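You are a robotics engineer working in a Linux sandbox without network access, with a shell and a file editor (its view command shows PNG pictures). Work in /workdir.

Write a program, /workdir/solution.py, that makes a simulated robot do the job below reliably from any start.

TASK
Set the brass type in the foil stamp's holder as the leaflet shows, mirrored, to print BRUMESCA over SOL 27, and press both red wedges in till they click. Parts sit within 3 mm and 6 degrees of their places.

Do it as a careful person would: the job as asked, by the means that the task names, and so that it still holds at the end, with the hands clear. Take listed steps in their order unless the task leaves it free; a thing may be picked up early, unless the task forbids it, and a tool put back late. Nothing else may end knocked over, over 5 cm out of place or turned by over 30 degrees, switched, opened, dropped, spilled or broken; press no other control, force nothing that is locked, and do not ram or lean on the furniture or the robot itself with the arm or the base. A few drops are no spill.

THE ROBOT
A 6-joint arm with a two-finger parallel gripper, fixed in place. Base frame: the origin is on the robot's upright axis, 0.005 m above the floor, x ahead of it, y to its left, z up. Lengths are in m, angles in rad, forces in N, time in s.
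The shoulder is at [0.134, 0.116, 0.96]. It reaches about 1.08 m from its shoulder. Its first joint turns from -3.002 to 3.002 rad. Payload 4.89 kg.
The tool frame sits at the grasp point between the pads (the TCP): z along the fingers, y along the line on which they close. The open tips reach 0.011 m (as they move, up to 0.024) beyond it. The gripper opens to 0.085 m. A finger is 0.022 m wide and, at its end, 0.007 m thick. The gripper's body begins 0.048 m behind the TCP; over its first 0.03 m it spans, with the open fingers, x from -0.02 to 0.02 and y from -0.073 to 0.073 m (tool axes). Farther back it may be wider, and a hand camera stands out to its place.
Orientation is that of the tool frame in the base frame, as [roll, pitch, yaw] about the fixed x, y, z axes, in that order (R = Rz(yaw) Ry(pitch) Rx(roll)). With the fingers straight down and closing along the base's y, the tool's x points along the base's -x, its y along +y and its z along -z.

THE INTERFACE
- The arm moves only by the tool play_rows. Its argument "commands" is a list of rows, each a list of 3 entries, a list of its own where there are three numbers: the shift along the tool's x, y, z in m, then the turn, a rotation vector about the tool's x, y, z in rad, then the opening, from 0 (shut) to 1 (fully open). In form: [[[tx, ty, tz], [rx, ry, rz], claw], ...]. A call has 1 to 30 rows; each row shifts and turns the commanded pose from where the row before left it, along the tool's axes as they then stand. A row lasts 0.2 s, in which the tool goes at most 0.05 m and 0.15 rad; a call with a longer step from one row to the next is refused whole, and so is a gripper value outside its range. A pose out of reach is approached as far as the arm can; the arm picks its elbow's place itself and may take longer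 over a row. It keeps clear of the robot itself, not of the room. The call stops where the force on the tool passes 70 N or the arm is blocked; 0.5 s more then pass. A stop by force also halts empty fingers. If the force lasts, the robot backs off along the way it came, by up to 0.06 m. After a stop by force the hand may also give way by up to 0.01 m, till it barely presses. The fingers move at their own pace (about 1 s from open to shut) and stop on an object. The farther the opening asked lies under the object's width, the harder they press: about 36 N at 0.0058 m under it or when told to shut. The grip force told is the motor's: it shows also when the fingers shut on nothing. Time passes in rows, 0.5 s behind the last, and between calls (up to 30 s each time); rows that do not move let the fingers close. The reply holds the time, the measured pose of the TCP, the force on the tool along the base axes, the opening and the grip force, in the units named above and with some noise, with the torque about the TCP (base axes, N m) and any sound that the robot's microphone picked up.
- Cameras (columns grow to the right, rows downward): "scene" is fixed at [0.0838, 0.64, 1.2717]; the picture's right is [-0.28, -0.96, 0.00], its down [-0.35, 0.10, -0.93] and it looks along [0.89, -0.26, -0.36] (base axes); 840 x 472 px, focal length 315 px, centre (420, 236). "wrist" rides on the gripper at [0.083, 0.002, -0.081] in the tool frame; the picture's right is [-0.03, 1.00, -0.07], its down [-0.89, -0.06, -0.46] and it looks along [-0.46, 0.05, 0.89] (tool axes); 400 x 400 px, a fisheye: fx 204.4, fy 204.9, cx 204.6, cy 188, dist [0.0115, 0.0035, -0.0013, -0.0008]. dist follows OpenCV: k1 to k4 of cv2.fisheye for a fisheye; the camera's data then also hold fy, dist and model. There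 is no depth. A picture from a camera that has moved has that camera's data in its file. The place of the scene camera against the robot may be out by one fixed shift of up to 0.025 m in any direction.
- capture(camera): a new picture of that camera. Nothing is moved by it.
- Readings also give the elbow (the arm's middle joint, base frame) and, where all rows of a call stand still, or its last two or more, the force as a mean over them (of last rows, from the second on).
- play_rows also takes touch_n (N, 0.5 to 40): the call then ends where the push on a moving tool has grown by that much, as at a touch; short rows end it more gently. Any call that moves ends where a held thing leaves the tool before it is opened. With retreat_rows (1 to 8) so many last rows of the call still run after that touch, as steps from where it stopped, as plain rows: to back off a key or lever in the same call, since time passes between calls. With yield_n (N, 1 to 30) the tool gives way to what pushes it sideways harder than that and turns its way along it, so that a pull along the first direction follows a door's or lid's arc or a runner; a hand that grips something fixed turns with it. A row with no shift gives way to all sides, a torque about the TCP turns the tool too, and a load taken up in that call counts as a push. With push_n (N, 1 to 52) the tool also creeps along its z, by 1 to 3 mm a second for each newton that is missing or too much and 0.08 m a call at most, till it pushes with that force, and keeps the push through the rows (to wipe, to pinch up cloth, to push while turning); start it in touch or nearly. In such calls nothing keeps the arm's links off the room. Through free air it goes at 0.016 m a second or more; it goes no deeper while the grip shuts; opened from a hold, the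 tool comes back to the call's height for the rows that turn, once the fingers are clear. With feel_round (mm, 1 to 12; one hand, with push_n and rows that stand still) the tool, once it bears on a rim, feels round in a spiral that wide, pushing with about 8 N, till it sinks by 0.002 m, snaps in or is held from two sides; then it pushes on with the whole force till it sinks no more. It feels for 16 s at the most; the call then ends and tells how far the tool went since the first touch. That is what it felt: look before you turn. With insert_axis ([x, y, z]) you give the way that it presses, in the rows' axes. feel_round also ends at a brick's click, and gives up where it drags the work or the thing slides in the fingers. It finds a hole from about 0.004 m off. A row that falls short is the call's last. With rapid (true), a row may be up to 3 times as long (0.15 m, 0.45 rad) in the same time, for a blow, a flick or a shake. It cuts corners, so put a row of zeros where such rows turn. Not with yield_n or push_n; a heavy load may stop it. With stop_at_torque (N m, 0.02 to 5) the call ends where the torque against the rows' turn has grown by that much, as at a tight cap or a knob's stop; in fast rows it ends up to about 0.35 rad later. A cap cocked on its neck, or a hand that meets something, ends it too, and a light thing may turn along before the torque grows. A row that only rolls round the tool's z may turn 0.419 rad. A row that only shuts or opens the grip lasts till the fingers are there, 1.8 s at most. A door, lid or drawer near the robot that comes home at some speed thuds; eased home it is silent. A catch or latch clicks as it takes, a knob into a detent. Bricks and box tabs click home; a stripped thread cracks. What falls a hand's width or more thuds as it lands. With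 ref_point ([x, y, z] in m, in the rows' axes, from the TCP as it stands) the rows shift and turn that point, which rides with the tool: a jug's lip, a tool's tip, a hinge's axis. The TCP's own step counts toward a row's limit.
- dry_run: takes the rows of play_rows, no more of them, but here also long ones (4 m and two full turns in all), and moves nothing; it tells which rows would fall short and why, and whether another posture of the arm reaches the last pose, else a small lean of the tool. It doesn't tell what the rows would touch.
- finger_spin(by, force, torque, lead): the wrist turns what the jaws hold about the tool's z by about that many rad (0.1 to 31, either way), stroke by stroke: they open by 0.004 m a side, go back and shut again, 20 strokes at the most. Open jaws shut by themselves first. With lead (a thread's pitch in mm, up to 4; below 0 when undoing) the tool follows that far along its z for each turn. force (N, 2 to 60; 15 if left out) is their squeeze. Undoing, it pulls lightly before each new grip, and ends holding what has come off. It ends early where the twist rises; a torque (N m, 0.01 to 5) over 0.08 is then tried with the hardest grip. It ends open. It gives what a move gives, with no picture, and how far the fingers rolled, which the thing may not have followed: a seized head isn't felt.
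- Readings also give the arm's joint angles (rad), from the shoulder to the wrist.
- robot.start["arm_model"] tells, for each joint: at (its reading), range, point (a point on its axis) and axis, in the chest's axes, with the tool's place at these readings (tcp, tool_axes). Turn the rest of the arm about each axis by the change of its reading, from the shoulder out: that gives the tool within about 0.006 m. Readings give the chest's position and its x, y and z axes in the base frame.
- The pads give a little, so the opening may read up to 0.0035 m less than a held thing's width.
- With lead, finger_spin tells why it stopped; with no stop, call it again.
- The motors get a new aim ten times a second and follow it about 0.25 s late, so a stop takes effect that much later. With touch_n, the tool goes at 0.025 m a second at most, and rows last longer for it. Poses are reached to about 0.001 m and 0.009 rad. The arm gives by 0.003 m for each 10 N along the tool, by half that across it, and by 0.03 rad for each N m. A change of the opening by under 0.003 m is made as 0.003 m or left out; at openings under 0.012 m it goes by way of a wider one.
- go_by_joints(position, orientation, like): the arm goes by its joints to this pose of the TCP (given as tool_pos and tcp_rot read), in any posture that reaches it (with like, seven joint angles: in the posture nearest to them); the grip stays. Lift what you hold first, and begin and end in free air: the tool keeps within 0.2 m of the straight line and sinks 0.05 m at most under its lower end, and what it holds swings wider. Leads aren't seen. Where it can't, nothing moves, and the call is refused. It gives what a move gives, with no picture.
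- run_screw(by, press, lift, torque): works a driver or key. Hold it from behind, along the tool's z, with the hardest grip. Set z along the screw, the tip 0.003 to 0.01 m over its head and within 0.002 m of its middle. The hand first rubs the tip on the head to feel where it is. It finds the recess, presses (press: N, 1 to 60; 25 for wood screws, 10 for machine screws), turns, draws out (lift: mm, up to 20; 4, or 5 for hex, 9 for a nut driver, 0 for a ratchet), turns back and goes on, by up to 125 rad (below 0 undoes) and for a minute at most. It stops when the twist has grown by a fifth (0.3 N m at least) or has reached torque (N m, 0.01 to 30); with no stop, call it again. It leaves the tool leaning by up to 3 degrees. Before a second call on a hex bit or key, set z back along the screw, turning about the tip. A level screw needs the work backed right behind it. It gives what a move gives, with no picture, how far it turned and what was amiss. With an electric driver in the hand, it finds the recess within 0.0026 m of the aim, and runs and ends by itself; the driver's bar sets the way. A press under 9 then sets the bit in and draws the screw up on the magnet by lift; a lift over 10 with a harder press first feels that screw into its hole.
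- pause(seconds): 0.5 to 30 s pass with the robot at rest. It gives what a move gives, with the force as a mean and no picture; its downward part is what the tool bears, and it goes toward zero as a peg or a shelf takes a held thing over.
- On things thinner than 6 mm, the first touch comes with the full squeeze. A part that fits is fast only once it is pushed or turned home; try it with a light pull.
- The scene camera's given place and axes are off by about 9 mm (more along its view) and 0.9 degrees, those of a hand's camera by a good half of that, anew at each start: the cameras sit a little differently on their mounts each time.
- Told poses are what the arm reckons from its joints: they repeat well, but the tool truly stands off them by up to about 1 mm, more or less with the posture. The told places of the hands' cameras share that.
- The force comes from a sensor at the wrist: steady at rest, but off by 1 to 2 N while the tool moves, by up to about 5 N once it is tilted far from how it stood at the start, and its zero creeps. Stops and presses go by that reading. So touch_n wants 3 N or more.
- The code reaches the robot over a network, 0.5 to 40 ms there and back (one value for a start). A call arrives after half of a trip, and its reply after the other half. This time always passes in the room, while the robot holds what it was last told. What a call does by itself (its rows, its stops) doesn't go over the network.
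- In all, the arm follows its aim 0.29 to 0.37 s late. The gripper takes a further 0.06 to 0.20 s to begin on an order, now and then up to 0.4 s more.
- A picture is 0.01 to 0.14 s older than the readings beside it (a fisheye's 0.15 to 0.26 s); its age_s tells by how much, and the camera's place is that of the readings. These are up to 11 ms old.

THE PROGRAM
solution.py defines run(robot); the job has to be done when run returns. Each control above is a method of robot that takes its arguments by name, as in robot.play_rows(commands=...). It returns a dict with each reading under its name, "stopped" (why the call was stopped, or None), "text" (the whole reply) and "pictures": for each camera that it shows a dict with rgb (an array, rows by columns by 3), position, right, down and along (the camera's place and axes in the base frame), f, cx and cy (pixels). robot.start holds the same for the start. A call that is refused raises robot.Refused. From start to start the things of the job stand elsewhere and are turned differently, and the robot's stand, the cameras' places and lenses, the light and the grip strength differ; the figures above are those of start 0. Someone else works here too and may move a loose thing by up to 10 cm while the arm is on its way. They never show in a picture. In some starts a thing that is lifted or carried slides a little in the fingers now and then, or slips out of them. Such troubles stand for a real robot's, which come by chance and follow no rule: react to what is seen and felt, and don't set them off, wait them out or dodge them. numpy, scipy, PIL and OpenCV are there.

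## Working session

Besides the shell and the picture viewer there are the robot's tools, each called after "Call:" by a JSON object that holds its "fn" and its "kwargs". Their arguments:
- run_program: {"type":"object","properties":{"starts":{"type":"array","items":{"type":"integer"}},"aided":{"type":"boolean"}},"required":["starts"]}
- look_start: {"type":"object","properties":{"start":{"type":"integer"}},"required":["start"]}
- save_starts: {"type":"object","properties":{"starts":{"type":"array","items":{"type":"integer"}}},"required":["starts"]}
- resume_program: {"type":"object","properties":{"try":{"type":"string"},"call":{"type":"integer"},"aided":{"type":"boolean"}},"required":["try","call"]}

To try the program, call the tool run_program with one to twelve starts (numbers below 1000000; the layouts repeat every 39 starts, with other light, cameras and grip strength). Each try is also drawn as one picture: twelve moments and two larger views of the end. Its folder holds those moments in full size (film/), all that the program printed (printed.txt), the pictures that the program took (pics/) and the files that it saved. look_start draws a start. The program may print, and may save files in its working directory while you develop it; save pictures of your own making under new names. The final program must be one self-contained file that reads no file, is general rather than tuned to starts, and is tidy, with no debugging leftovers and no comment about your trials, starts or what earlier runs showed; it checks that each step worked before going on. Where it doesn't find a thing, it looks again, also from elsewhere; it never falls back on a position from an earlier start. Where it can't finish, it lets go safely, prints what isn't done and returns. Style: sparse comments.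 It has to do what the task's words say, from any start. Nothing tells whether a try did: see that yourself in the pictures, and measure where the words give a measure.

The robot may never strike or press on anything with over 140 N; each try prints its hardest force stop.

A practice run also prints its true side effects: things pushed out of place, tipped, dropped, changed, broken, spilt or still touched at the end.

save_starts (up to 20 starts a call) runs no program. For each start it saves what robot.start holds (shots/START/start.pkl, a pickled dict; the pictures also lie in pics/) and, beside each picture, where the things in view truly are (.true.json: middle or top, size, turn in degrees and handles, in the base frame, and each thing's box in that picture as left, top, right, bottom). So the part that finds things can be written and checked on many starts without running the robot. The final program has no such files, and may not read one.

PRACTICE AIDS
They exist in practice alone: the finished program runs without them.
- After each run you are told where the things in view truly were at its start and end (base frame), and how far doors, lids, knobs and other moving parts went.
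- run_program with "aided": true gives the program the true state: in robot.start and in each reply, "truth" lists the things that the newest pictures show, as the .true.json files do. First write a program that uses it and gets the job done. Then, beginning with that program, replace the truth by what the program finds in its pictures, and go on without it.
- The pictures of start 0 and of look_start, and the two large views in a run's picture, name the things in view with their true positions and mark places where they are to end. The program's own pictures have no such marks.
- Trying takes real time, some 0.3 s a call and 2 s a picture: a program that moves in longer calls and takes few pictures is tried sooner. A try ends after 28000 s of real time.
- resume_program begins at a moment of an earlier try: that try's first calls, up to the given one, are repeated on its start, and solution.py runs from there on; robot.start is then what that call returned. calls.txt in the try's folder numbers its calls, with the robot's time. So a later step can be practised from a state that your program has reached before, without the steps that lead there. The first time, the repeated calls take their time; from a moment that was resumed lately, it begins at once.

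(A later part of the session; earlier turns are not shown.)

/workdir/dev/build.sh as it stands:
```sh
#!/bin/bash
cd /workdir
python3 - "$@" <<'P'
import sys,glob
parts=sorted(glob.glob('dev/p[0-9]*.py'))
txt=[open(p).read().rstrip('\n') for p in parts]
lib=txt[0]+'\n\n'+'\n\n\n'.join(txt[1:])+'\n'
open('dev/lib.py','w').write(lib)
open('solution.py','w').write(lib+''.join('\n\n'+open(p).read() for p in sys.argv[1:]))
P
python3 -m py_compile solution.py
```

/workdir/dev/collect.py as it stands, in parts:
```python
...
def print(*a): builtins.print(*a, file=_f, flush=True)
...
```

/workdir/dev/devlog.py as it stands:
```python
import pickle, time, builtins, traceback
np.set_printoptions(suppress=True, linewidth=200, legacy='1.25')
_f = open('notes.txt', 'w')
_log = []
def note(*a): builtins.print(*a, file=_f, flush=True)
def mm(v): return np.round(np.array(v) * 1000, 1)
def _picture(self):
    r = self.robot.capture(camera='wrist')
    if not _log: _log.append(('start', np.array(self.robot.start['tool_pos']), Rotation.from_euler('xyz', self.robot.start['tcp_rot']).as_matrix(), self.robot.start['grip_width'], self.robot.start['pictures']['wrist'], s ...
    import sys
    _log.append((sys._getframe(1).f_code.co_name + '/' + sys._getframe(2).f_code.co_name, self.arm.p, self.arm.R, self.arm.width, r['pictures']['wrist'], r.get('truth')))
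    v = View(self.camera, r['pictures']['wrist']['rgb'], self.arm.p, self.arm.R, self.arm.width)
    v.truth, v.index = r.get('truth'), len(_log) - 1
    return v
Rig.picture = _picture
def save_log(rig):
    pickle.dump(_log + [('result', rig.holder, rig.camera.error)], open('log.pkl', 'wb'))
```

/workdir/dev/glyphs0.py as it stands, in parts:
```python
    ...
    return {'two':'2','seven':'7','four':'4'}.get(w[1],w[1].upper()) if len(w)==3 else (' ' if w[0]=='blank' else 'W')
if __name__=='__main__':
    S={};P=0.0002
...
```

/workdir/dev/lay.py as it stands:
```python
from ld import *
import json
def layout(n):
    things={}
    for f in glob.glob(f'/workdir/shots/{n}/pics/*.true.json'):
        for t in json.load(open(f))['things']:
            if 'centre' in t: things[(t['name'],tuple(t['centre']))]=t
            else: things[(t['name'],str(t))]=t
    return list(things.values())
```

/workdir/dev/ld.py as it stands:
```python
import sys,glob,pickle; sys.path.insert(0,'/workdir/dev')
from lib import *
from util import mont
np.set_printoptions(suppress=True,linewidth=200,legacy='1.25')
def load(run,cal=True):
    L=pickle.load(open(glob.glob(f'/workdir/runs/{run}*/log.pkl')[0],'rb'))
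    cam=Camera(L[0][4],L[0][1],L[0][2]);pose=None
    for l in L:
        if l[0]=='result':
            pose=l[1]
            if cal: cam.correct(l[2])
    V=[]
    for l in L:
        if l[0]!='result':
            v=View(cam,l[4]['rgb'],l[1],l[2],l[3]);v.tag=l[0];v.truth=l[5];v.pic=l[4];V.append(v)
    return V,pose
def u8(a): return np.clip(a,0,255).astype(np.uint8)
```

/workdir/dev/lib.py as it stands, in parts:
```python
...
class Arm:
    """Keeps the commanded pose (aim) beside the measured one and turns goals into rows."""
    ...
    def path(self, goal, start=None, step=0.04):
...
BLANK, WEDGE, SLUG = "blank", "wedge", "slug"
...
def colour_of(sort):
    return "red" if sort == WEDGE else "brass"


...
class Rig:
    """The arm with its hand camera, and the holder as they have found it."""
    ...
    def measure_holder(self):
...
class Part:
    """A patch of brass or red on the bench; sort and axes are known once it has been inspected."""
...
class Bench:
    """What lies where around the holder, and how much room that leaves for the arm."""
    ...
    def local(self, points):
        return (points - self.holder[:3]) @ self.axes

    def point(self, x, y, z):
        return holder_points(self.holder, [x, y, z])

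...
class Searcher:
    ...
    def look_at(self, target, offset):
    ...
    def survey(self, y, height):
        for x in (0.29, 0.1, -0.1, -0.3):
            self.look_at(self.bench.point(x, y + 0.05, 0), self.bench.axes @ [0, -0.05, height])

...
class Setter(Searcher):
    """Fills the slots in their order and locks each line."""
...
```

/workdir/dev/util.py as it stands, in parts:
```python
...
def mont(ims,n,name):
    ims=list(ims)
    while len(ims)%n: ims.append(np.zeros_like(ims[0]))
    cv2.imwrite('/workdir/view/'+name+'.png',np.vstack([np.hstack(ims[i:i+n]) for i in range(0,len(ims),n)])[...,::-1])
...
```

```bash
cd /workdir && cp /tmp/holders.pkl dev/holders.pkl && cat >> dev/lay.py <<'E'
HOLD=pickle.load(open('/workdir/dev/holders.pkl','rb'))
class FakeRobot:
    def __init__(s,n): s.start=pickle.load(open(f'/workdir/shots/{n}/start.pkl','rb'))
def bench_of(n):
    T=[t for t in layout(n) if 'plug' not in t['name']]
    level=np.median([t['foot_top_z'][0] for t in T])
    h=np.array([*HOLD[n][:2],level,HOLD[n][2]])
    b=Bench(Arm(FakeRobot(n)),h)
    for t in T:
        sort=WEDGE if 'wedge' in t['name'] else BLANK if 'blank' in t['name'] else {'two':'2','seven':'7'}.get(t['name'].split()[1],t['name'].split()[1].upper())
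        p=Part(colour_of(sort),np.array(t['centre']),None);p.sort=sort;p.t=t
        b.loose.append(p)
    return b
E
./py - <<'E'
from lay import *
img=np.full((700,1100,3),255,np.uint8)
def px(q): return int(550+q[0]*1000),int(400-q[1]*1000)
cv2.rectangle(img,px((-.1,-.05)),px((.1,.05)),(0,0,0),1)
cv2.rectangle(img,px((-.21,.1275)),px((.21,.33)),(0,0,0),1)
cv2.rectangle(img,px((.401,.06)),px((.6,.33)),(0,0,0),1)
for n in range(39):
    b=bench_of(n)
    for p in b.loose:
        q=b.local(p.p); d=norm((p.p-b.arm.shoulder)[:2])
        cv2.circle(img,px(q),3,(255,0,0) if p.t['tilt']>30 else (0,0,255),-1 if p.sort==WEDGE else 1)
        if q[1]>0.1 or d>0.92 or d<0.42 or q[0]>0.37: cv2.putText(img,f'{n}',px(q),0,0.4,(0,0,0)); print(n,p.sort,q[:2].round(3),round(d,2),p.t['tilt'],end=' | ')
mont([img],1,'a')
print(Counter((p.sort if p.sort in (WEDGE,BLANK) else 'L',p.t['tilt']) for n in range(39) for p in bench_of(n).loose))
E
```

```text
0 M [-0.325  0.191] 0.91 0 | 0 S [0.317 0.122] 1.06 0 | 0 blank [ 0.364 -0.044] 0.96 0 | 1 blank [-0.389  0.214] 0.81 0 | 1 2 [ 0.049 -0.309] 0.92 0 | 2 wedge [-0.521 -1.119] 0.97 84 | 3 R [0.224 0.108] 0.88 0 | 3 M [0.421 0.163] 0.85 0 | 3 S [0.397 0.013] 0.71 0 | 3 7 [0.23 0.18] 0.94 0 | 3 wedge [0.389 0.224] 0.91 84 | 4 B [ 0.495 -0.252] 0.67 0 | 4 R [ 0.448 -0.012] 0.85 0 | 4 S [ 0.379 -0.131] 0.71 0 | 4 A [ 0.474 -0.19 ] 0.7 0 | 4 S [-0.087 -0.404] 0.41 0 | 4 7 [ 0.442 -0.254] 0.63 0 | 5 A [0.19  0.163] 0.92 0 | 6 B [-0.106  0.211] 0.67 0 | 6 R [0.186 0.124] 0.62 0 | 6 U [0.647 0.348] 1.06 0 | 6 M [0.268 0.184] 0.71 0 | 6 E [0.235 0.12 ] 0.64 0 | 6 C [0.207 0.206] 0.71 0 | 6 A [0.427 0.085] 0.72 0 | 6 S [0.494 0.204] 0.85 0 | 6 L [0.523 0.403] 1.03 0 | 6 blank [0.35  0.162] 0.73 0 | 6 2 [-0.001  0.34 ] 0.8 0 | 6 7 [-0.009  0.131] 0.59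 0 | 6 wedge [0.474 0.336] 0.94 84 | 8 A [ 0.484 -1.1  ] 0.85 0 | 8 S [ 0.452 -0.855] 0.6 0 | 8 O [ 0.375 -1.048] 0.8 0 | 9 B [-0.642  0.324] 0.7 0 | 9 R [-1.084  0.138] 0.58 0 | 9 U [-0.731  0.275] 0.64 0 | 9 M [-1.126  0.301] 0.74 0 | 9 E [-0.595  0.317] 0.71 0 | 9 S [-0.642  0.217] 0.6 0 | 9 C [-0.974  0.263] 0.65 0 | 9 A [-0.679  0.262] 0.64 0 | 9 S [-0.433  0.402] 0.85 0 | 9 O [-0.823  0.427] 0.79 0 | 9 L [-0.739  0.224] 0.59 0 | 9 blank [-0.843  0.242] 0.61 0 | 9 2 [-0.512  0.33 ] 0.75 0 | 9 7 [-0.558  0.337] 0.74 0 | 9 wedge [-0.806  0.173] 0.54 84 | 9 P [-0.935  0.185] 0.56 0 | 10 B [-0.781  0.419] 0.64 0 | 10 R [-0.743  0.497] 0.68 0 | 10 U [-0.551  0.753] 0.84 0 | 10 M [-0.645  0.549] 0.68 0 | 10 E [-0.899  0.508] 0.79 0 | 10 A [-0.701  0.774] 0.9 0 | 10 S [-0.78   0.712] 0.88 0 | 10 O [-0.623  0.719] 0.83 0 | 10 L [-0.607  0.66 ] 0.76 0 | 10 blank [-0.923  0.379] 0.72 0 | 10 2 [-0.591  0.86 ] 0.95 0 | 10 7 [-0.661  0.613] 0.74 0 | 10 wedge [-0.556  0.581] 0.67 84 | 10 P [-0.833  0.407] 0.67 0 | 11 B [-0.118  0.133] 0.78 0 | 11 R [-0.404  0.331] 0.69 0 | 11 U [-0.384  0.166] 0.58 0 | 11 M [-0.114  0.222] 0.83 0 | 11 S [-0.277  0.161] 0.66 0 | 11 A [-0.475  0.414] 0.72 0 | 11 O [-0.384  0.243] 0.63 0 | 11 L [-0.462  0.144] 0.51 0 | 11 blank [-0.663  0.298] 0.54 0 | 11 2 [0.048 0.14 ] 0.94 0 | 11 7 [-0.19   0.119] 0.71 0 | 11 wedge [-0.617  0.268] 0.53 84 | 11 wedge [-0.467  0.275] 0.61 84 | 12 B [-0.422  0.122] 0.66 0 | 12 R [-0.67   0.225] 0.68 0 | 12 U [-0.586  0.327] 0.8 0 | 12 M [-0.234  0.191] 0.82 0 | 12 E [-0.377  0.115] 0.68 0 | 12 A [-0.792  0.131] 0.58 0 | 12 O [-0.236  0.143] 0.79 0 | 12 L [-0.539  0.343] 0.82 0 | 12 blank [-0.555  0.206] 0.69 0 | 12 2 [-0.543  0.16 ] 0.65 0 | 12 wedge [-0.325  0.225] 0.8 84 | 12 wedge [-0.396  0.187] 0.73 84 | 13 B [-0.807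  0.473] 0.69 0 | 13 R [-0.667  0.722] 0.95 0 | 13 U [-0.987  0.594] 0.83 0 | 13 M [-0.949  0.426] 0.66 0 | 13 E [-0.805  0.429] 0.65 0 | 13 S [-0.94   0.604] 0.83 0 | 13 C [-0.574  0.594] 0.84 0 | 13 A [-0.75   0.631] 0.85 0 | 13 S [-0.86   0.457] 0.68 0 | 13 O [-0.922  0.363] 0.59 0 | 13 L [-0.675  0.482] 0.71 0 | 13 blank [-1.105  0.344] 0.64 0 | 13 2 [-1.008  0.474] 0.72 0 | 13 7 [-1.04   0.515] 0.77 0 | 13 wedge [-0.529  0.474] 0.74 84 | 13 wedge [-0.74   0.504] 0.72 84 | 14 O [0.402 0.087] 0.94 0 | 15 R [0.38  0.003] 0.84 0 | 16 B [-0.615 -1.339] 0.99 0 | 17 E [ 0.287 -0.018] 0.97 0 | 17 L [0.166 0.069] 0.96 0 | 18 E [0.369 0.09 ] 1.06 0 | 18 A [-0.356  0.13 ] 0.77 0 | 18 blank [0.314 0.026] 0.97 0 | 18 wedge [0.147 0.135] 0.94 84 | 21 U [0.244 0.106] 0.97 0 | 21 E [-0.032  0.102] 0.84 0 | 22 B [ 0.604 -0.828] 0.46 0 | 22 R [ 0.429 -0.845] 0.56 0 | 22 E [ 0.375 -0.948] 0.67 0 | 22 S [ 0.765 -0.895] 0.5 0 | 22 A [ 0.785 -1.026] 0.64 0 | 22 S [ 0.414 -1.078] 0.76 0 | 22 O [ 0.65  -0.982] 0.6 0 | 22 L [ 0.188 -1.128] 0.93 0 | 22 blank [ 0.513 -1.072] 0.72 0 | 22 7 [ 0.698 -0.99 ] 0.6 0 | 22 wedge [ 0.565 -0.872] 0.52 84 | 22 wedge [ 0.632 -0.889] 0.51 84 | 23 B [-0.884  0.378] 0.85 0 | 23 R [-0.885  0.162] 0.64 0 | 23 U [-0.954  0.356] 0.83 0 | 23 M [-1.274  0.158] 0.71 0 | 23 E [-0.768  0.383] 0.88 0 | 23 S [-1.075  0.19 ] 0.67 0 | 23 C [-0.771  0.437] 0.93 0 | 23 A [-0.858  0.221] 0.7 0 | 23 S [-0.67  0.32] 0.84 0 | 23 O [-1.097  0.141] 0.63 0 | 23 L [-0.637  0.4  ] 0.93 0 | 23 blank [-0.721  0.306] 0.81 0 | 23 2 [-1.08  0.28] 0.76 0 | 23 7 [-0.964  0.131] 0.6 0 | 23 wedge [-0.664  0.479] 1.0 84 | 23 wedge [-1.203  0.24 ] 0.75 84 | 25 R [0.253 0.146] 0.88 0 | 25 L [-0.142 -0.15 ] 0.92 0 | 25 2 [0.227 0.103] 0.86 0 | 25 7 [0.372 0.111] 0.81 0 | 25 wedge [0.447 0.093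] 0.77 84 | 26 B [0.15  0.006] 0.99 0 | 27 C [-0.422 -0.008] 0.96 0 | 28 2 [-0.43   0.151] 0.75 0 | 29 O [-0.293 -1.139] 0.98 0 | 29 wedge [-0.365 -1.097] 0.99 84 | 30 M [0.178 0.062] 0.95 0 | 30 E [0.318 0.061] 1.04 0 | 30 7 [-0.296  0.101] 0.8 0 | 31 B [-0.402  0.132] 0.56 0 | 31 U [-0.359  0.152] 0.59 0 | 31 M [-0.14   0.178] 0.7 0 | 31 E [-0.262  0.203] 0.67 0 | 31 C [0.043 0.407] 0.99 0 | 31 A [-0.112  0.221] 0.75 0 | 31 S [-0.21   0.172] 0.66 0 | 31 O [-0.171  0.132] 0.65 0 | 31 L [-0.065  0.292] 0.84 0 | 31 blank [-0.415  0.282] 0.7 0 | 31 2 [-0.277  0.153] 0.62 0 | 31 7 [-0.501  0.261] 0.68 0 | 31 wedge [-0.099  0.358] 0.88 84 | 31 wedge [-0.385  0.334] 0.76 84 | 32 O [0.157 0.105] 0.93 0 | 33 R [ 0.14  -0.191] 1.02 0 | 33 E [-0.396  0.112] 0.83 0 | 33 wedge [-0.404  0.166] 0.87 84 | 34 blank [ 0.198 -0.154] 1.0 0 | 35 M [0.506 0.063] 0.74 0 | 35 C [ 0.432 -0.032] 0.65 0 | 35 A [0.443 0.123] 0.8 0 | 35 S [ 0.439 -0.096] 0.58 0 | 35 L [0.467 0.004] 0.68 0 | 36 A [ 0.577 -0.033] 0.52 0 | 36 blank [ 0.384 -0.024] 0.62 0 | 36 7 [ 0.573 -0.074] 0.48 0 | 38 M [0.148 0.107] 0.82 0 | 38 C [-0.281  0.161] 0.81 0 | 38 7 [0.371 0.037] 0.88 0 | Counter({('L', 0): 507, ('wedge', 84): 75, ('blank', 0): 39})
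```

View /workdir/view/a.png

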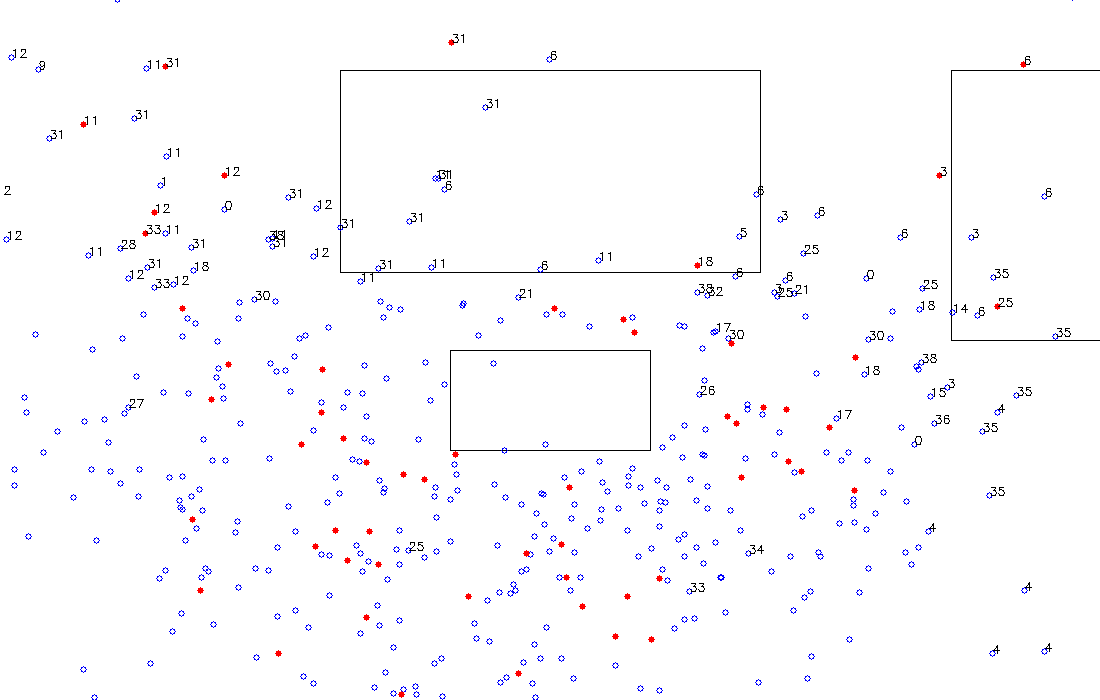

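```bash
cd /workdir && cat > dev/gather.py <<'E'
from ld import *
import os,re
F='/workdir/dev/layouts.pkl'
D=pickle.load(open(F,'rb')) if os.path.exists(F) else {}
for f in sorted(glob.glob('/workdir/runs/*/log.pkl')):
    run=f.split('/')[-2]
    if run in D: continue
    L=pickle.load(open(f,'rb'))
    res=[l for l in L if l[0]=='result']
    if not res or res[0][1] is None: D[run]=None; continue
    first={}
    for l in L:
        if l[0]=='result': continue
        for t in l[5] or []:
            first.setdefault(t['name'],[])
            k=2 if t['name'] in('locking wedge','letter s slug') else 1
            if len(first[t['name']])<k and all(norm(np.array(t['centre'])-o['centre'])>0.01 for o in first[t['name']]) and (k==1 or t['tilt']==(84 if 'wedge' in t['name'] else 0) and t['centre'][2]<res[0][1][2]+0.016): first[t['name']].append(t)
    D[run]=(int(re.search(r'start(\d+)',run).group(1)),res[0][1],[t for v in first.values() for t in v])
pickle.dump(D,open(F,'wb'))
print(sorted((v[0],len(v[2])) for v in D.values() if v))
E
./py dev/gather.py
```

```text
Traceback (most recent call last):
  File "/workdir/dev/gather.py", line 9, in <module>
    res=[l for l in L if l[0]=='result']
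                         ^^^^^^^^^^^^^^
ValueError: The truth value of an array with more than one element is ambiguous. Use a.any() or a.all()
```

```bash
cd /workdir && sed -i "s/    res=\[l for l in L if l\[0\]=='result'\]/    res=[l for l in L if isinstance(l[0],str) and l[0]=='result']/" dev/gather.py && ./py dev/gather.py
```

```text
[(0, 16), (0, 16), (0, 16), (1, 16), (2, 19), (2, 19), (3, 18), (3, 22), (5, 16), (6, 16), (6, 16), (8, 16), (8, 16), (9, 20), (9, 20), (10, 18)]
```

Call:
{"fn": "save_starts", "kwargs": {"starts": [48,87]}}

```text
shots/48: start.pkl, pics/000_scene.true.json, pics/000_wrist.true.json
shots/87: start.pkl, pics/000_scene.true.json, pics/000_wrist.true.json
```

```bash
cd /workdir && ./py - <<'E'
from lay import *
for n in (9,48,87):
    print(n,[(t['name'].split()[1],t['centre'][:2],t['yaw']) for t in layout(n)][:9])
E
cat dev/exp3.py | head -20
```

```text
9 [('b', [0.58, 0.474], 4.0), ('r', [0.111, 0.575], 24.0), ('u', [0.479, 0.485], 114.0), ('m', [0.17, 0.732], -8.0), ('e', [0.614, 0.441], 166.0), ('s', [0.518, 0.386], 91.0), ('c', [0.273, 0.614], 69.0), ('a', [0.514, 0.444], 104.0), ('s', [0.796, 0.417], 127.0)]
48 [('b', [0.58, 0.474], 4.0), ('r', [0.111, 0.575], 24.0), ('u', [0.479, 0.485], 114.0), ('m', [0.17, 0.732], -8.0), ('e', [0.614, 0.441], 166.0), ('s', [0.518, 0.386], 91.0), ('c', [0.273, 0.614], 69.0), ('a', [0.514, 0.444], 104.0), ('s', [0.796, 0.417], 127.0)]
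87 [('b', [0.58, 0.474], 4.0), ('r', [0.111, 0.575], 24.0), ('u', [0.479, 0.485], 114.0), ('m', [0.17, 0.732], -8.0), ('e', [0.614, 0.441], 166.0), ('s', [0.518, 0.386], 91.0), ('c', [0.273, 0.614], 69.0), ('a', [0.514, 0.444], 104.0), ('s', [0.796, 0.417], 127.0)]
def run(robot):
    arm = Arm(robot)
    arm.opening = 0
    def st(tag):
        note(tag, mm(arm.p), mm(arm.p - arm.aim_p), [l for l in arm.reply['text'].split('\n') if not l.startswith(('chest', 'joint', 'elbow', 'tool_pos', 'grip', 'tcp'))], [k for k in arm.reply if k not in robot.start])
    st('start')
    for k in range(2):
        arm.shift(-0.002 * UP, step=0.002); st('plain')
    for force in (25, 40):
        arm.play([(arm.aim_p, arm.aim_R)] * 6, push_n=force); st('push')
    arm.shift(0.03 * UP, step=0.015); st('up')
    arm.shift(0.03 * UP, step=0.015); st('up')
```

```bash
cd /workdir && cat > dev/exp4.py <<'E'
def run(robot):
    rig = Rig(robot)
    try:
        rig.measure_holder()
        note('holder', rig.holder.round(4), rig.camera.error.round(4), len(_log))
        s = Setter(rig)
        s.survey(-0.07, 0.22)
        note('n', len(s.bench.loose))
        for x in (-0.33, 0.31):
            v = s.look_at(s.bench.point(x, 0.17, 0), s.bench.axes @ [0, -0.1, 0.2])
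            note('side', v is not None, len(s.bench.loose))
        note('DONE', rig.arm.reply['time_s'], len(_log))
    except Exception:
        note('FAILED', traceback.format_exc())
    finally:
        save_log(rig)
E
dev/build.sh dev/devlog.py dev/exp4.py
```

```text
(no output)
```

Call:
{"fn": "run_program", "kwargs": {"starts": [4,7,11,12,13,14,15,16,17,18], "aided": true}}

```text
start 4: the program ran to its end; ended at 57 s after 35 calls; force stops 0; side effects: none; picture: runs/014_start4/film.png
truly, at the start (base frame, m): letter b slug middle [0.709, -0.147, 0.761], turned 140.0 degrees; letter r slug middle [0.906, -0.003, 0.761], turned 94.0 degrees; letter u slug middle [0.651, 0.315, 0.761], turned 168.0 degrees; letter m slug middle [0.451, 0.333, 0.761], turned -13.0 degrees; letter e slug middle [0.544, 0.062, 0.761], turned -43.0 degrees; letter s slug middle [0.769, 0.009, 0.761], turned 136.0 degrees; letter c slug middle [0.674, 0.279, 0.761], turned 60.0 degrees; letter a slug middle [0.756, -0.102, 0.761], turned 2.0 degrees; letter s slug middle [0.325, 0.316, 0.761], turned -75.0 degrees; letter o slug middle [0.536, 0.362, 0.761], turned -149.0 degrees; letter l slug middle [0.438, 0.445, 0.761], turned -100.0 degrees; blank slug middle [0.31, 0.367, 0.758], turned -164.0 degrees; figure two slug middle [0.405, 0.3, 0.761], turned 12.0 degrees; figure seven slug middle [0.685, -0.1, 0.761], turned 89.0 degrees; locking wedge middle [0.775, 0.094, 0.757], turned 76.0 degrees; locking wedge middle [0.453, 0.482, 0.757], turned 58.0 degrees
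truly, at the end (base frame, m): letter b slug middle [0.709, -0.147, 0.761], turned 140.0 degrees; letter r slug middle [0.906, -0.003, 0.761], turned 94.0 degrees; letter u slug middle [0.651, 0.315, 0.761], turned 168.0 degrees; letter m slug middle [0.451, 0.333, 0.761], turned -13.0 degrees; letter e slug middle [0.544, 0.062, 0.761], turned -43.0 degrees; letter s slug middle [0.769, 0.009, 0.761], turned 136.0 degrees; letter c slug middle [0.674, 0.279, 0.761], turned 60.0 degrees; letter a slug middle [0.756, -0.102, 0.761], turned 2.0 degrees; letter s slug middle [0.325, 0.316, 0.761], turned -75.0 degrees; letter o slug middle [0.536, 0.362, 0.761], turned -149.0 degrees; letter l slug middle [0.438, 0.445, 0.761], turned -100.0 degrees; blank slug middle [0.31, 0.367, 0.758], turned -164.0 degrees; figure two slug middle [0.405, 0.3, 0.761], turned 12.0 degrees; figure seven slug middle [0.685, -0.1, 0.761], turned 89.0 degrees; locking wedge middle [0.775, 0.094, 0.757], turned 76.0 degrees; locking wedge middle [0.453, 0.482, 0.757], turned 58.0 degrees

start 7: the program ran to its end; ended at 54 s after 35 calls; force stops 0; side effects: none; picture: runs/014_start7/film.png
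truly, at the start (base frame, m): letter b slug middle [0.797, 0.301, 0.745], turned 94.0 degrees; letter r slug middle [0.534, 0.321, 0.745], turned 92.0 degrees; letter u slug middle [0.557, 0.454, 0.745], turned -25.0 degrees; letter m slug middle [0.475, 0.538, 0.745], turned -16.0 degrees; letter e slug middle [0.522, 0.195, 0.745], turned 77.0 degrees; letter s slug middle [0.933, 0.115, 0.745], turned -38.0 degrees; letter c slug middle [0.556, 0.276, 0.745], turned -144.0 degrees; letter a slug middle [0.543, 0.541, 0.745], turned -47.0 degrees; letter s slug middle [0.835, 0.194, 0.745], turned 156.0 degrees; letter o slug middle [0.81, 0.149, 0.745], turned 27.0 degrees; letter l slug middle [0.741, 0.172, 0.745], turned 76.0 degrees; blank slug middle [0.778, 0.121, 0.742], turned 101.0 degrees; figure two slug middle [0.501, 0.367, 0.745], turned -174.0 degrees; figure seven slug middle [0.692, 0.143, 0.745], turned 17.0 degrees; locking wedge middle [0.635, 0.265, 0.741], turned 173.0 degrees; locking wedge middle [0.767, 0.34, 0.741], turned -78.0 degrees
truly, at the end (base frame, m): letter b slug middle [0.797, 0.301, 0.745], turned 94.0 degrees; letter r slug middle [0.534, 0.321, 0.745], turned 92.0 degrees; letter u slug middle [0.557, 0.454, 0.745], turned -25.0 degrees; letter m slug middle [0.475, 0.538, 0.745], turned -16.0 degrees; letter e slug middle [0.522, 0.195, 0.745], turned 77.0 degrees; letter s slug middle [0.933, 0.115, 0.745], turned -38.0 degrees; letter c slug middle [0.556, 0.276, 0.745], turned -144.0 degrees; letter a slug middle [0.543, 0.541, 0.745], turned -47.0 degrees; letter s slug middle [0.835, 0.194, 0.745], turned 156.0 degrees; letter o slug middle [0.81, 0.149, 0.745], turned 27.0 degrees; letter l slug middle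 [0.741, 0.172, 0.745], turned 76.0 degrees; blank slug middle [0.778, 0.121, 0.742], turned 101.0 degrees; figure two slug middle [0.501, 0.367, 0.745], turned -174.0 degrees; figure seven slug middle [0.692, 0.143, 0.745], turned 17.0 degrees; locking wedge middle [0.635, 0.265, 0.741], turned 173.0 degrees; locking wedge middle [0.767, 0.34, 0.741], turned -78.0 degrees

start 11: the program ran to its end; ended at 59 s after 35 calls; force stops 0; side effects: none; picture: runs/014_start11/film.png
truly, at the start (base frame, m): letter b slug middle [0.487, 0.656, 0.743], turned 108.0 degrees; letter r slug middle [0.141, 0.685, 0.743], turned 67.0 degrees; letter u slug middle [0.24, 0.552, 0.743], turned -178.0 degrees; letter m slug middle [0.446, 0.735, 0.743], turned -63.0 degrees; letter e slug middle [0.589, 0.603, 0.743], turned -135.0 degrees; letter s slug middle [0.335, 0.601, 0.743], turned -60.0 degrees; letter c slug middle [0.557, 0.561, 0.743], turned 137.0 degrees; letter a slug middle [0.038, 0.721, 0.743], turned 6.0 degrees; letter s slug middle [0.533, 0.638, 0.743], turned 46.0 degrees; letter o slug middle [0.202, 0.619, 0.743], turned 93.0 degrees; letter l slug middle [0.184, 0.494, 0.743], turned -146.0 degrees; blank slug middle [-0.067, 0.527, 0.74], turned 161.0 degrees; figure two slug middle [0.628, 0.745, 0.743], turned 18.0 degrees; figure seven slug middle [0.432, 0.608, 0.743], turned -171.0 degrees; locking wedge middle [-0.012, 0.524, 0.739], turned 135.0 degrees; locking wedge middle [0.114, 0.605, 0.739], turned -76.0 degrees
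truly, at the end (base frame, m): letter b slug middle [0.487, 0.656, 0.743], turned 108.0 degrees; letter r slug middle [0.141, 0.685, 0.743], turned 67.0 degrees; letter u slug middle [0.24, 0.552, 0.743], turned -178.0 degrees; letter m slug middle [0.446, 0.735, 0.743], turned -63.0 degrees; letter e slug middle [0.589, 0.603, 0.743], turned -135.0 degrees; letter s slug middle [0.335, 0.601, 0.743], turned -60.0 degrees; letter c slug middle [0.557, 0.561, 0.743], turned 137.0 degrees; letter a slug middle [0.038, 0.721, 0.743], turned 6.0 degrees; letter s slug middle [0.533, 0.638, 0.743], turned 46.0 degrees; letter o slug middle [0.202, 0.619, 0.743], turned 93.0 degrees; letter l slug middle [0.184, 0.494, 0.743], turned -146.0 degrees; blank slug middle [-0.067, 0.527, 0.74], turned 161.0 degrees; figure two slug middle [0.628, 0.745, 0.743], turned 18.0 degrees; figure seven slug middle [0.432, 0.608, 0.743], turned -171.0 degrees; locking wedge middle [-0.012, 0.524, 0.739], turned 135.0 degrees; locking wedge middle [0.114, 0.605, 0.739], turned -76.0 degrees

start 12: the program ran to its end; ended at 59 s after 35 calls; force stops 0; side effects: none; picture: runs/014_start12/film.png
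truly, at the start (base frame, m): letter b slug middle [0.482, 0.509, 0.75], turned -62.0 degrees; letter r slug middle [0.255, 0.654, 0.75], turned 92.0 degrees; letter u slug middle [0.356, 0.74, 0.75], turned 16.0 degrees; letter m slug middle [0.679, 0.545, 0.75], turned -172.0 degrees; letter e slug middle [0.525, 0.495, 0.75], turned -86.0 degrees; letter s slug middle [0.119, 0.542, 0.75], turned -5.0 degrees; letter c slug middle [0.275, 0.515, 0.75], turned -177.0 degrees; letter a slug middle [0.119, 0.582, 0.75], turned 165.0 degrees; letter s slug middle [0.623, 0.461, 0.75], turned 135.0 degrees; letter o slug middle [0.668, 0.498, 0.75], turned 111.0 degrees; letter l slug middle [0.405, 0.747, 0.75], turned -94.0 degrees; blank slug middle [0.365, 0.615, 0.747], turned 7.0 degrees; figure two slug middle [0.369, 0.568, 0.75], turned -80.0 degrees; figure seven slug middle [0.202, 0.511, 0.75], turned -119.0 degrees; locking wedge middle [0.595, 0.594, 0.746], turned 26.0 degrees; locking wedge middle [0.519, 0.569, 0.746], turned -70.0 degrees
truly, at the end (base frame, m): letter b slug middle [0.482, 0.509, 0.75], turned -62.0 degrees; letter r slug middle [0.255, 0.654, 0.75], turned 92.0 degrees; letter u slug middle [0.356, 0.74, 0.75], turned 16.0 degrees; letter m slug middle [0.679, 0.545, 0.75], turned -172.0 degrees; letter e slug middle [0.525, 0.495, 0.75], turned -86.0 degrees; letter s slug middle [0.119, 0.542, 0.75], turned -5.0 degrees; letter c slug middle [0.275, 0.515, 0.75], turned -177.0 degrees; letter a slug middle [0.119, 0.582, 0.75], turned 165.0 degrees; letter s slug middle [0.623, 0.461, 0.75], turned 135.0 degrees; letter o slug middle [0.668, 0.498, 0.75], turned 111.0 degrees; letter l slug middle [0.405, 0.747, 0.75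], turned -94.0 degrees; blank slug middle [0.365, 0.615, 0.747], turned 7.0 degrees; figure two slug middle [0.369, 0.568, 0.75], turned -80.0 degrees; figure seven slug middle [0.202, 0.511, 0.75], turned -119.0 degrees; locking wedge middle [0.595, 0.594, 0.746], turned 26.0 degrees; locking wedge middle [0.519, 0.569, 0.746], turned -70.0 degrees

start 13: the program ran to its end; ended at 53 s after 35 calls; force stops 0; side effects: none; picture: runs/014_start13/film.png
truly, at the start (base frame, m): letter b slug middle [0.398, 0.601, 0.743], turned 10.0 degrees; letter r slug middle [0.643, 0.747, 0.743], turned -21.0 degrees; letter u slug middle [0.302, 0.796, 0.743], turned -144.0 degrees; letter m slug middle [0.251, 0.632, 0.743], turned -96.0 degrees; letter e slug middle [0.377, 0.562, 0.743], turned -62.0 degrees; letter s slug middle [0.348, 0.781, 0.743], turned 21.0 degrees; letter c slug middle [0.66, 0.589, 0.743], turned -26.0 degrees; letter a slug middle [0.526, 0.709, 0.743], turned 26.0 degrees; letter s slug middle [0.344, 0.614, 0.743], turned -91.0 degrees; letter o slug middle [0.243, 0.563, 0.743], turned -161.0 degrees; letter l slug middle [0.516, 0.543, 0.743], turned 44.0 degrees; blank slug middle [0.075, 0.638, 0.74], turned 10.0 degrees; figure two slug middle [0.224, 0.702, 0.743], turned -179.0 degrees; figure seven slug middle [0.217, 0.754, 0.743], turned -140.0 degrees; locking wedge middle [0.639, 0.463, 0.739], turned -173.0 degrees; locking wedge middle [0.471, 0.594, 0.739], turned 97.0 degrees
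truly, at the end (base frame, m): letter b slug middle [0.398, 0.601, 0.743], turned 10.0 degrees; letter r slug middle [0.643, 0.747, 0.743], turned -21.0 degrees; letter u slug middle [0.302, 0.796, 0.743], turned -144.0 degrees; letter m slug middle [0.251, 0.632, 0.743], turned -96.0 degrees; letter e slug middle [0.377, 0.562, 0.743], turned -62.0 degrees; letter s slug middle [0.348, 0.781, 0.743], turned 21.0 degrees; letter c slug middle [0.66, 0.589, 0.743], turned -26.0 degrees; letter a slug middle [0.526, 0.709, 0.743], turned 26.0 degrees; letter s slug middle [0.344, 0.614, 0.743], turned -91.0 degrees; letter o slug middle [0.243, 0.563, 0.743], turned -161.0 degrees; letter l slug middle [0.516, 0.543, 0.743], turned 44.0 degrees; blank slug middle [0.075, 0.638, 0.74], turned 10.0 degrees; figure two slug middle [0.224, 0.702, 0.743], turned -179.0 degrees; figure seven slug middle [0.217, 0.754, 0.743], turned -140.0 degrees; locking wedge middle [0.639, 0.463, 0.739], turned -173.0 degrees; locking wedge middle [0.471, 0.594, 0.739], turned 97.0 degrees

start 14: the program ran to its end; ended at 57 s after 35 calls; force stops 0; side effects: none; picture: runs/014_start14/film.png
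truly, at the start (base frame, m): letter b slug middle [0.587, -0.342, 0.747], turned 21.0 degrees; letter r slug middle [0.737, -0.321, 0.747], turned 19.0 degrees; letter u slug middle [0.639, -0.062, 0.747], turned -112.0 degrees; letter m slug middle [0.712, -0.002, 0.747], turned 108.0 degrees; letter e slug middle [0.514, -0.231, 0.747], turned -76.0 degrees; letter s slug middle [0.556, -0.471, 0.747], turned -130.0 degrees; letter c slug middle [0.531, 0.011, 0.747], turned 52.0 degrees; letter a slug middle [0.505, -0.188, 0.747], turned -32.0 degrees; letter s slug middle [0.583, 0.121, 0.747], turned -150.0 degrees; letter o slug middle [0.816, -0.561, 0.747], turned 76.0 degrees; letter l slug middle [0.622, -0.549, 0.747], turned 50.0 degrees; blank slug middle [0.505, -0.055, 0.744], turned -150.0 degrees; figure two slug middle [0.58, -0.097, 0.747], turned 94.0 degrees; figure seven slug middle [0.615, -0.183, 0.747], turned 156.0 degrees; locking wedge middle [0.69, -0.392, 0.743], turned -29.0 degrees; locking wedge middle [0.586, 0.017, 0.743], turned -52.0 degrees
truly, at the end (base frame, m): letter b slug middle [0.587, -0.342, 0.747], turned 21.0 degrees; letter r slug middle [0.737, -0.321, 0.747], turned 19.0 degrees; letter u slug middle [0.639, -0.062, 0.747], turned -112.0 degrees; letter m slug middle [0.712, -0.002, 0.747], turned 108.0 degrees; letter e slug middle [0.514, -0.231, 0.747], turned -76.0 degrees; letter s slug middle [0.556, -0.471, 0.747], turned -130.0 degrees; letter c slug middle [0.531, 0.011, 0.747], turned 52.0 degrees; letter a slug middle [0.505, -0.188, 0.747], turned -32.0 degrees; letter s slug middle [0.583, 0.121, 0.747], turned -150.0 degrees; letter o slug middle [0.816, -0.561, 0.747], turned 76.0 degrees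; letter l slug middle [0.622, -0.549, 0.747], turned 50.0 degrees; blank slug middle [0.505, -0.055, 0.744], turned -150.0 degrees; figure two slug middle [0.58, -0.097, 0.747], turned 94.0 degrees; figure seven slug middle [0.615, -0.183, 0.747], turned 156.0 degrees; locking wedge middle [0.69, -0.392, 0.743], turned -29.0 degrees; locking wedge middle [0.586, 0.017, 0.743], turned -52.0 degrees

start 15: the program ran to its end; ended at 56 s after 35 calls; force stops 0; side effects: none; picture: runs/014_start15/film.png
truly, at the start (base frame, m): letter b slug middle [0.616, 0.369, 0.752], turned 62.0 degrees; letter r slug middle [0.763, 0.465, 0.752], turned 138.0 degrees; letter u slug middle [0.561, 0.566, 0.752], turned 45.0 degrees; letter m slug middle [0.479, 0.409, 0.752], turned -21.0 degrees; letter e slug middle [0.231, 0.578, 0.752], turned 151.0 degrees; letter s slug middle [0.19, 0.571, 0.752], turned 67.0 degrees; letter c slug middle [0.115, 0.443, 0.752], turned 115.0 degrees; letter a slug middle [0.426, 0.459, 0.752], turned -66.0 degrees; letter s slug middle [0.389, 0.408, 0.752], turned 144.0 degrees; letter o slug middle [0.335, 0.365, 0.752], turned 147.0 degrees; letter l slug middle [0.415, 0.61, 0.752], turned 60.0 degrees; blank slug middle [0.237, 0.395, 0.75], turned 33.0 degrees; figure two slug middle [0.071, 0.643, 0.752], turned 110.0 degrees; figure seven slug middle [0.334, 0.486, 0.752], turned -12.0 degrees; locking wedge middle [0.042, 0.682, 0.749], turned -114.0 degrees; locking wedge middle [0.135, 0.527, 0.749], turned 23.0 degrees
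truly, at the end (base frame, m): letter b slug middle [0.616, 0.369, 0.752], turned 62.0 degrees; letter r slug middle [0.763, 0.465, 0.752], turned 138.0 degrees; letter u slug middle [0.561, 0.566, 0.752], turned 45.0 degrees; letter m slug middle [0.479, 0.409, 0.752], turned -21.0 degrees; letter e slug middle [0.231, 0.578, 0.752], turned 151.0 degrees; letter s slug middle [0.19, 0.571, 0.752], turned 67.0 degrees; letter c slug middle [0.115, 0.443, 0.752], turned 115.0 degrees; letter a slug middle [0.426, 0.459, 0.752], turned -66.0 degrees; letter s slug middle [0.389, 0.408, 0.752], turned 144.0 degrees; letter o slug middle [0.335, 0.365, 0.752], turned 147.0 degrees; letter l slug middle [0.415, 0.61, 0.752], turned 60.0 degrees; blank slug middle [0.237, 0.395, 0.75], turned 33.0 degrees; figure two slug middle [0.071, 0.643, 0.752], turned 110.0 degrees; figure seven slug middle [0.334, 0.486, 0.752], turned -12.0 degrees; locking wedge middle [0.135, 0.527, 0.749], turned 23.0 degrees; figure four slug middle [0.57, 0.511, 0.752], turned -59.0 degrees

start 16: the program ran to its end; ended at 60 s after 35 calls; force stops 0; side effects: none; picture: runs/014_start16/film.png
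truly, at the start (base frame, m): letter b slug middle [0.781, 0.672, 0.756], turned -121.0 degrees; letter r slug middle [0.582, 0.424, 0.756], turned -49.0 degrees; letter u slug middle [0.442, 0.455, 0.756], turned 102.0 degrees; letter m slug middle [0.633, 0.377, 0.756], turned -60.0 degrees; letter e slug middle [0.497, 0.603, 0.756], turned 168.0 degrees; letter s slug middle [0.421, 0.413, 0.756], turned 109.0 degrees; letter c slug middle [0.52, 0.447, 0.756], turned 109.0 degrees; letter a slug middle [0.312, 0.501, 0.756], turned 53.0 degrees; letter s slug middle [0.74, 0.455, 0.756], turned -2.0 degrees; letter o slug middle [0.25, 0.56, 0.756], turned -117.0 degrees; letter l slug middle [0.546, 0.389, 0.756], turned -2.0 degrees; blank slug middle [0.558, 0.595, 0.753], turned 116.0 degrees; figure two slug middle [0.274, 0.406, 0.756], turned 43.0 degrees; figure seven slug middle [0.685, 0.584, 0.756], turned 98.0 degrees; locking wedge middle [0.197, 0.474, 0.752], turned 163.0 degrees; locking wedge middle [0.208, 0.615, 0.752], turned 76.0 degrees
truly, at the end (base frame, m): letter b slug middle [0.781, 0.672, 0.756], turned -121.0 degrees; letter r slug middle [0.582, 0.424, 0.756], turned -49.0 degrees; letter u slug middle [0.442, 0.455, 0.756], turned 102.0 degrees; letter m slug middle [0.633, 0.377, 0.756], turned -60.0 degrees; letter e slug middle [0.497, 0.603, 0.756], turned 168.0 degrees; letter s slug middle [0.421, 0.413, 0.756], turned 109.0 degrees; letter c slug middle [0.52, 0.447, 0.756], turned 109.0 degrees; letter a slug middle [0.312, 0.501, 0.756], turned 53.0 degrees; letter s slug middle [0.74, 0.455, 0.756], turned -2.0 degrees; letter o slug middle [0.25, 0.56, 0.756], turned -117.0 degrees; letter l slug middle [0.546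, 0.389, 0.756], turned -2.0 degrees; blank slug middle [0.558, 0.595, 0.753], turned 116.0 degrees; figure two slug middle [0.274, 0.406, 0.756], turned 43.0 degrees; figure seven slug middle [0.685, 0.584, 0.756], turned 98.0 degrees; locking wedge middle [0.197, 0.474, 0.752], turned 163.0 degrees; locking wedge middle [0.208, 0.615, 0.752], turned 76.0 degrees

start 17: the program ran to its end; ended at 61 s after 36 calls; force stops 0; side effects: none; picture: runs/014_start17/film.png
truly, at the start (base frame, m): letter b slug middle [0.693, -0.606, 0.744], turned 6.0 degrees; letter r slug middle [0.635, -0.667, 0.744], turned 74.0 degrees; letter u slug middle [0.768, -0.232, 0.744], turned -179.0 degrees; letter m slug middle [0.6, -0.373, 0.744], turned 137.0 degrees; letter e slug middle [0.725, -0.7, 0.744], turned -127.0 degrees; letter s slug middle [0.875, -0.07, 0.744], turned -102.0 degrees; letter c slug middle [0.759, -0.067, 0.744], turned 109.0 degrees; letter a slug middle [0.63, -0.407, 0.744], turned -169.0 degrees; letter s slug middle [0.709, -0.196, 0.744], turned -75.0 degrees; letter o slug middle [0.646, -0.563, 0.744], turned 163.0 degrees; letter l slug middle [0.822, -0.587, 0.744], turned 127.0 degrees; blank slug middle [0.673, -0.499, 0.741], turned -153.0 degrees; figure two slug middle [0.6, -0.536, 0.744], turned 49.0 degrees; figure seven slug middle [0.69, -0.242, 0.744], turned 120.0 degrees; locking wedge middle [0.566, -0.476, 0.74], turned -117.0 degrees; locking wedge middle [0.828, -0.506, 0.74], turned 16.0 degrees
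truly, at the end (base frame, m): letter u slug middle [0.768, -0.232, 0.744], turned -179.0 degrees; letter m slug middle [0.6, -0.373, 0.744], turned 137.0 degrees; letter e slug middle [0.725, -0.7, 0.744], turned -127.0 degrees; letter s slug middle [0.875, -0.07, 0.744], turned -102.0 degrees; letter c slug middle [0.759, -0.067, 0.744], turned 109.0 degrees; letter a slug middle [0.63, -0.407, 0.744], turned -169.0 degrees; letter s slug middle [0.709, -0.196, 0.744], turned -75.0 degrees; letter l slug middle [0.822, -0.587, 0.744], turned 127.0 degrees; figure two slug middle [0.6, -0.536, 0.744], turned 49.0 degrees; figure seven slug middle [0.69, -0.242, 0.744], turned 120.0 degrees; locking wedge middle [0.566, -0.476, 0.74], turned -117.0 degrees; locking wedge middle [0.828, -0.506, 0.74], turned 16.0 degrees; yellow plug middle [0.698, -0.811, 0.739], turned -95.0 degrees; blue plug middle [0.651, -0.81, 0.739], turned -95.0 degrees; red plug middle [0.604, -0.806, 0.739], turned -95.0 degrees; type leaflet middle [0.985, -0.432, 0.864], turned -95.0 degrees

start 18: the program ran to its end; ended at 55 s after 35 calls; force stops 0; side effects: none; picture: runs/014_start18/film.png
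truly, at the start (base frame, m): letter b slug middle [0.434, 0.604, 0.752], turned 28.0 degrees; letter r slug middle [0.122, 0.589, 0.752], turned 92.0 degrees; letter u slug middle [0.239, 0.569, 0.752], turned -46.0 degrees; letter m slug middle [0.594, 0.68, 0.752], turned 58.0 degrees; letter e slug middle [0.756, 0.794, 0.752], turned -114.0 degrees; letter s slug middle [0.51, 0.601, 0.752], turned 105.0 degrees; letter c slug middle [0.56, 0.6, 0.752], turned 43.0 degrees; letter a slug middle [0.03, 0.77, 0.752], turned 128.0 degrees; letter s slug middle [0.01, 0.646, 0.752], turned 162.0 degrees; letter o slug middle [0.34, 0.747, 0.752], turned -3.0 degrees; letter l slug middle [0.401, 0.547, 0.752], turned 41.0 degrees; blank slug middle [0.707, 0.725, 0.749], turned 36.0 degrees; figure two slug middle [0.309, 0.522, 0.752], turned -161.0 degrees; figure seven slug middle [0.228, 0.75, 0.752], turned -138.0 degrees; locking wedge middle [0.531, 0.819, 0.748], turned -132.0 degrees; locking wedge middle [0.24, 0.493, 0.748], turned -79.0 degrees
truly, at the end (base frame, m): letter b slug middle [0.434, 0.604, 0.752], turned 28.0 degrees; letter r slug middle [0.122, 0.589, 0.752], turned 92.0 degrees; letter u slug middle [0.239, 0.569, 0.752], turned -46.0 degrees; letter m slug middle [0.594, 0.68, 0.752], turned 58.0 degrees; letter e slug middle [0.756, 0.794, 0.752], turned -114.0 degrees; letter s slug middle [0.51, 0.601, 0.752], turned 105.0 degrees; letter c slug middle [0.56, 0.6, 0.752], turned 43.0 degrees; letter a slug middle [0.03, 0.77, 0.752], turned 128.0 degrees; letter s slug middle [0.01, 0.646, 0.752], turned 162.0 degrees; letter o slug middle [0.34, 0.747, 0.752], turned -3.0 degrees; letter l slug middle [0.401, 0.547, 0.752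], turned 41.0 degrees; blank slug middle [0.707, 0.725, 0.749], turned 36.0 degrees; figure two slug middle [0.309, 0.522, 0.752], turned -161.0 degrees; figure seven slug middle [0.228, 0.75, 0.752], turned -138.0 degrees; locking wedge middle [0.531, 0.819, 0.748], turned -132.0 degrees; locking wedge middle [0.24, 0.493, 0.748], turned -79.0 degrees
```

```bash
cd /workdir && for d in runs/014_*; do echo $d $(grep -v holder $d/notes.txt | tr '\n' ' ' | cut -c1-150); done; ./py dev/gather.py; cat > dev/lay.py <<'E'
from ld import *
D={}
for k,v in pickle.load(open('/workdir/dev/layouts.pkl','rb')).items():
    if v and (v[0]%39 not in D or len(v[2])>=len(D[v[0]%39][2])): D[v[0]%39]=v
class FakeRobot:
    def __init__(s,n): s.start=pickle.load(open(f'/workdir/shots/{n}/start.pkl','rb'))
def bench_of(n):
    b=Bench(Arm(FakeRobot(n)),D[n][1])
    for t in D[n][2]:
        if 'slug' not in t['name'] and 'wedge' not in t['name']: continue
        sort=WEDGE if 'wedge' in t['name'] else BLANK if 'blank' in t['name'] else {'two':'2','seven':'7','four':'4'}.get(t['name'].split()[1],t['name'].split()[1].upper())
        p=Part(colour_of(sort),np.array(t['centre']),None);p.sort=sort;p.t=t
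        b.loose.append(p)
    return b
if __name__=='__main__':
    img=np.full((640,1100,3),255,np.uint8)
    def px(q): return int(550+q[0]*1000),int(380-q[1]*1000)
    cv2.rectangle(img,px((-.1,-.05)),px((.1,.05)),(0,0,0),1)
    cv2.rectangle(img,px((-.21,.1275)),px((.21,.33)),(0,0,0),1)
    cv2.rectangle(img,px((.401,.06)),px((.6,.33)),(0,0,0),1)
    for n in sorted(D):
        b=bench_of(n)
        print(n,b.local(b.arm.shoulder)[:2].round(2),end=' ')
        for p in b.loose:
            q=b.local(p.p); d=norm((p.p-b.arm.shoulder)[:2])
            cv2.circle(img,px(q),3,(255,0,0) if p.t['tilt']>30 else (0,0,255),-1 if p.sort==WEDGE else 1)
            if q[1]>0.08 or d>0.92 or d<0.42 or q[0]>0.37: cv2.putText(img,f'{n}:{d:.2f}',px(q),0,0.4,(0,0,0))
    mont([img],1,'a')
E
./py dev/lay.py
```

```text
runs/014_start11 n 18 side True 18 side True 18 DONE 58.5 17
runs/014_start12 n 18 side True 18 side True 18 DONE 59.4 17
runs/014_start13 n 16 side True 16 side True 17 DONE 53.1 17
runs/014_start14 n 15 side True 15 side True 16 DONE 57.4 17
runs/014_start15 n 17 side True 17 side True 17 DONE 55.5 17
runs/014_start16 n 19 side True 19 side True 19 DONE 60.0 17
runs/014_start17 n 18 side True 18 side True 18 DONE 61.3 17
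runs/014_start18 n 17 side True 17 side True 17 DONE 55.4 17
runs/014_start4 n 18 side True 18 side True 18 DONE 57.1 17
runs/014_start7 n 17 side True 17 side True 17 DONE 54.4 17
[(0, 16), (0, 16), (0, 16), (1, 16), (2, 19), (2, 19), (3, 18), (3, 22), (4, 19), (5, 16), (6, 16), (6, 16), (7, 16), (8, 16), (8, 16), (9, 20), (9, 20), (10, 18), (11, 16), (12, 16), (13, 16), (14, 16), (15, 16), (16, 16), (17, 16), (18, 16)]
0 [-0.36 -0.72] 1 [-0.37 -0.62] 2 [-0.35 -0.59] 3 [-0.28 -0.73] 4 [-0.26 -0.57] 5 [-0.3  -0.63] 6 [-0.29 -0.73] 7 [-0.33 -0.63] 8 [-0.28 -0.76] 9 [-0.37 -0.61] 10 [-0.33 -0.71] 11 [-0.29 -0.66] 12 [-0.29 -0.72] 13 [-0.22 -0.73] 14 [-0.29 -0.59] 15 [-0.2 -0.6] 16 [-0.29 -0.59] 17 [-0.36 -0.73] 18 [-0.34 -0.67] 
```

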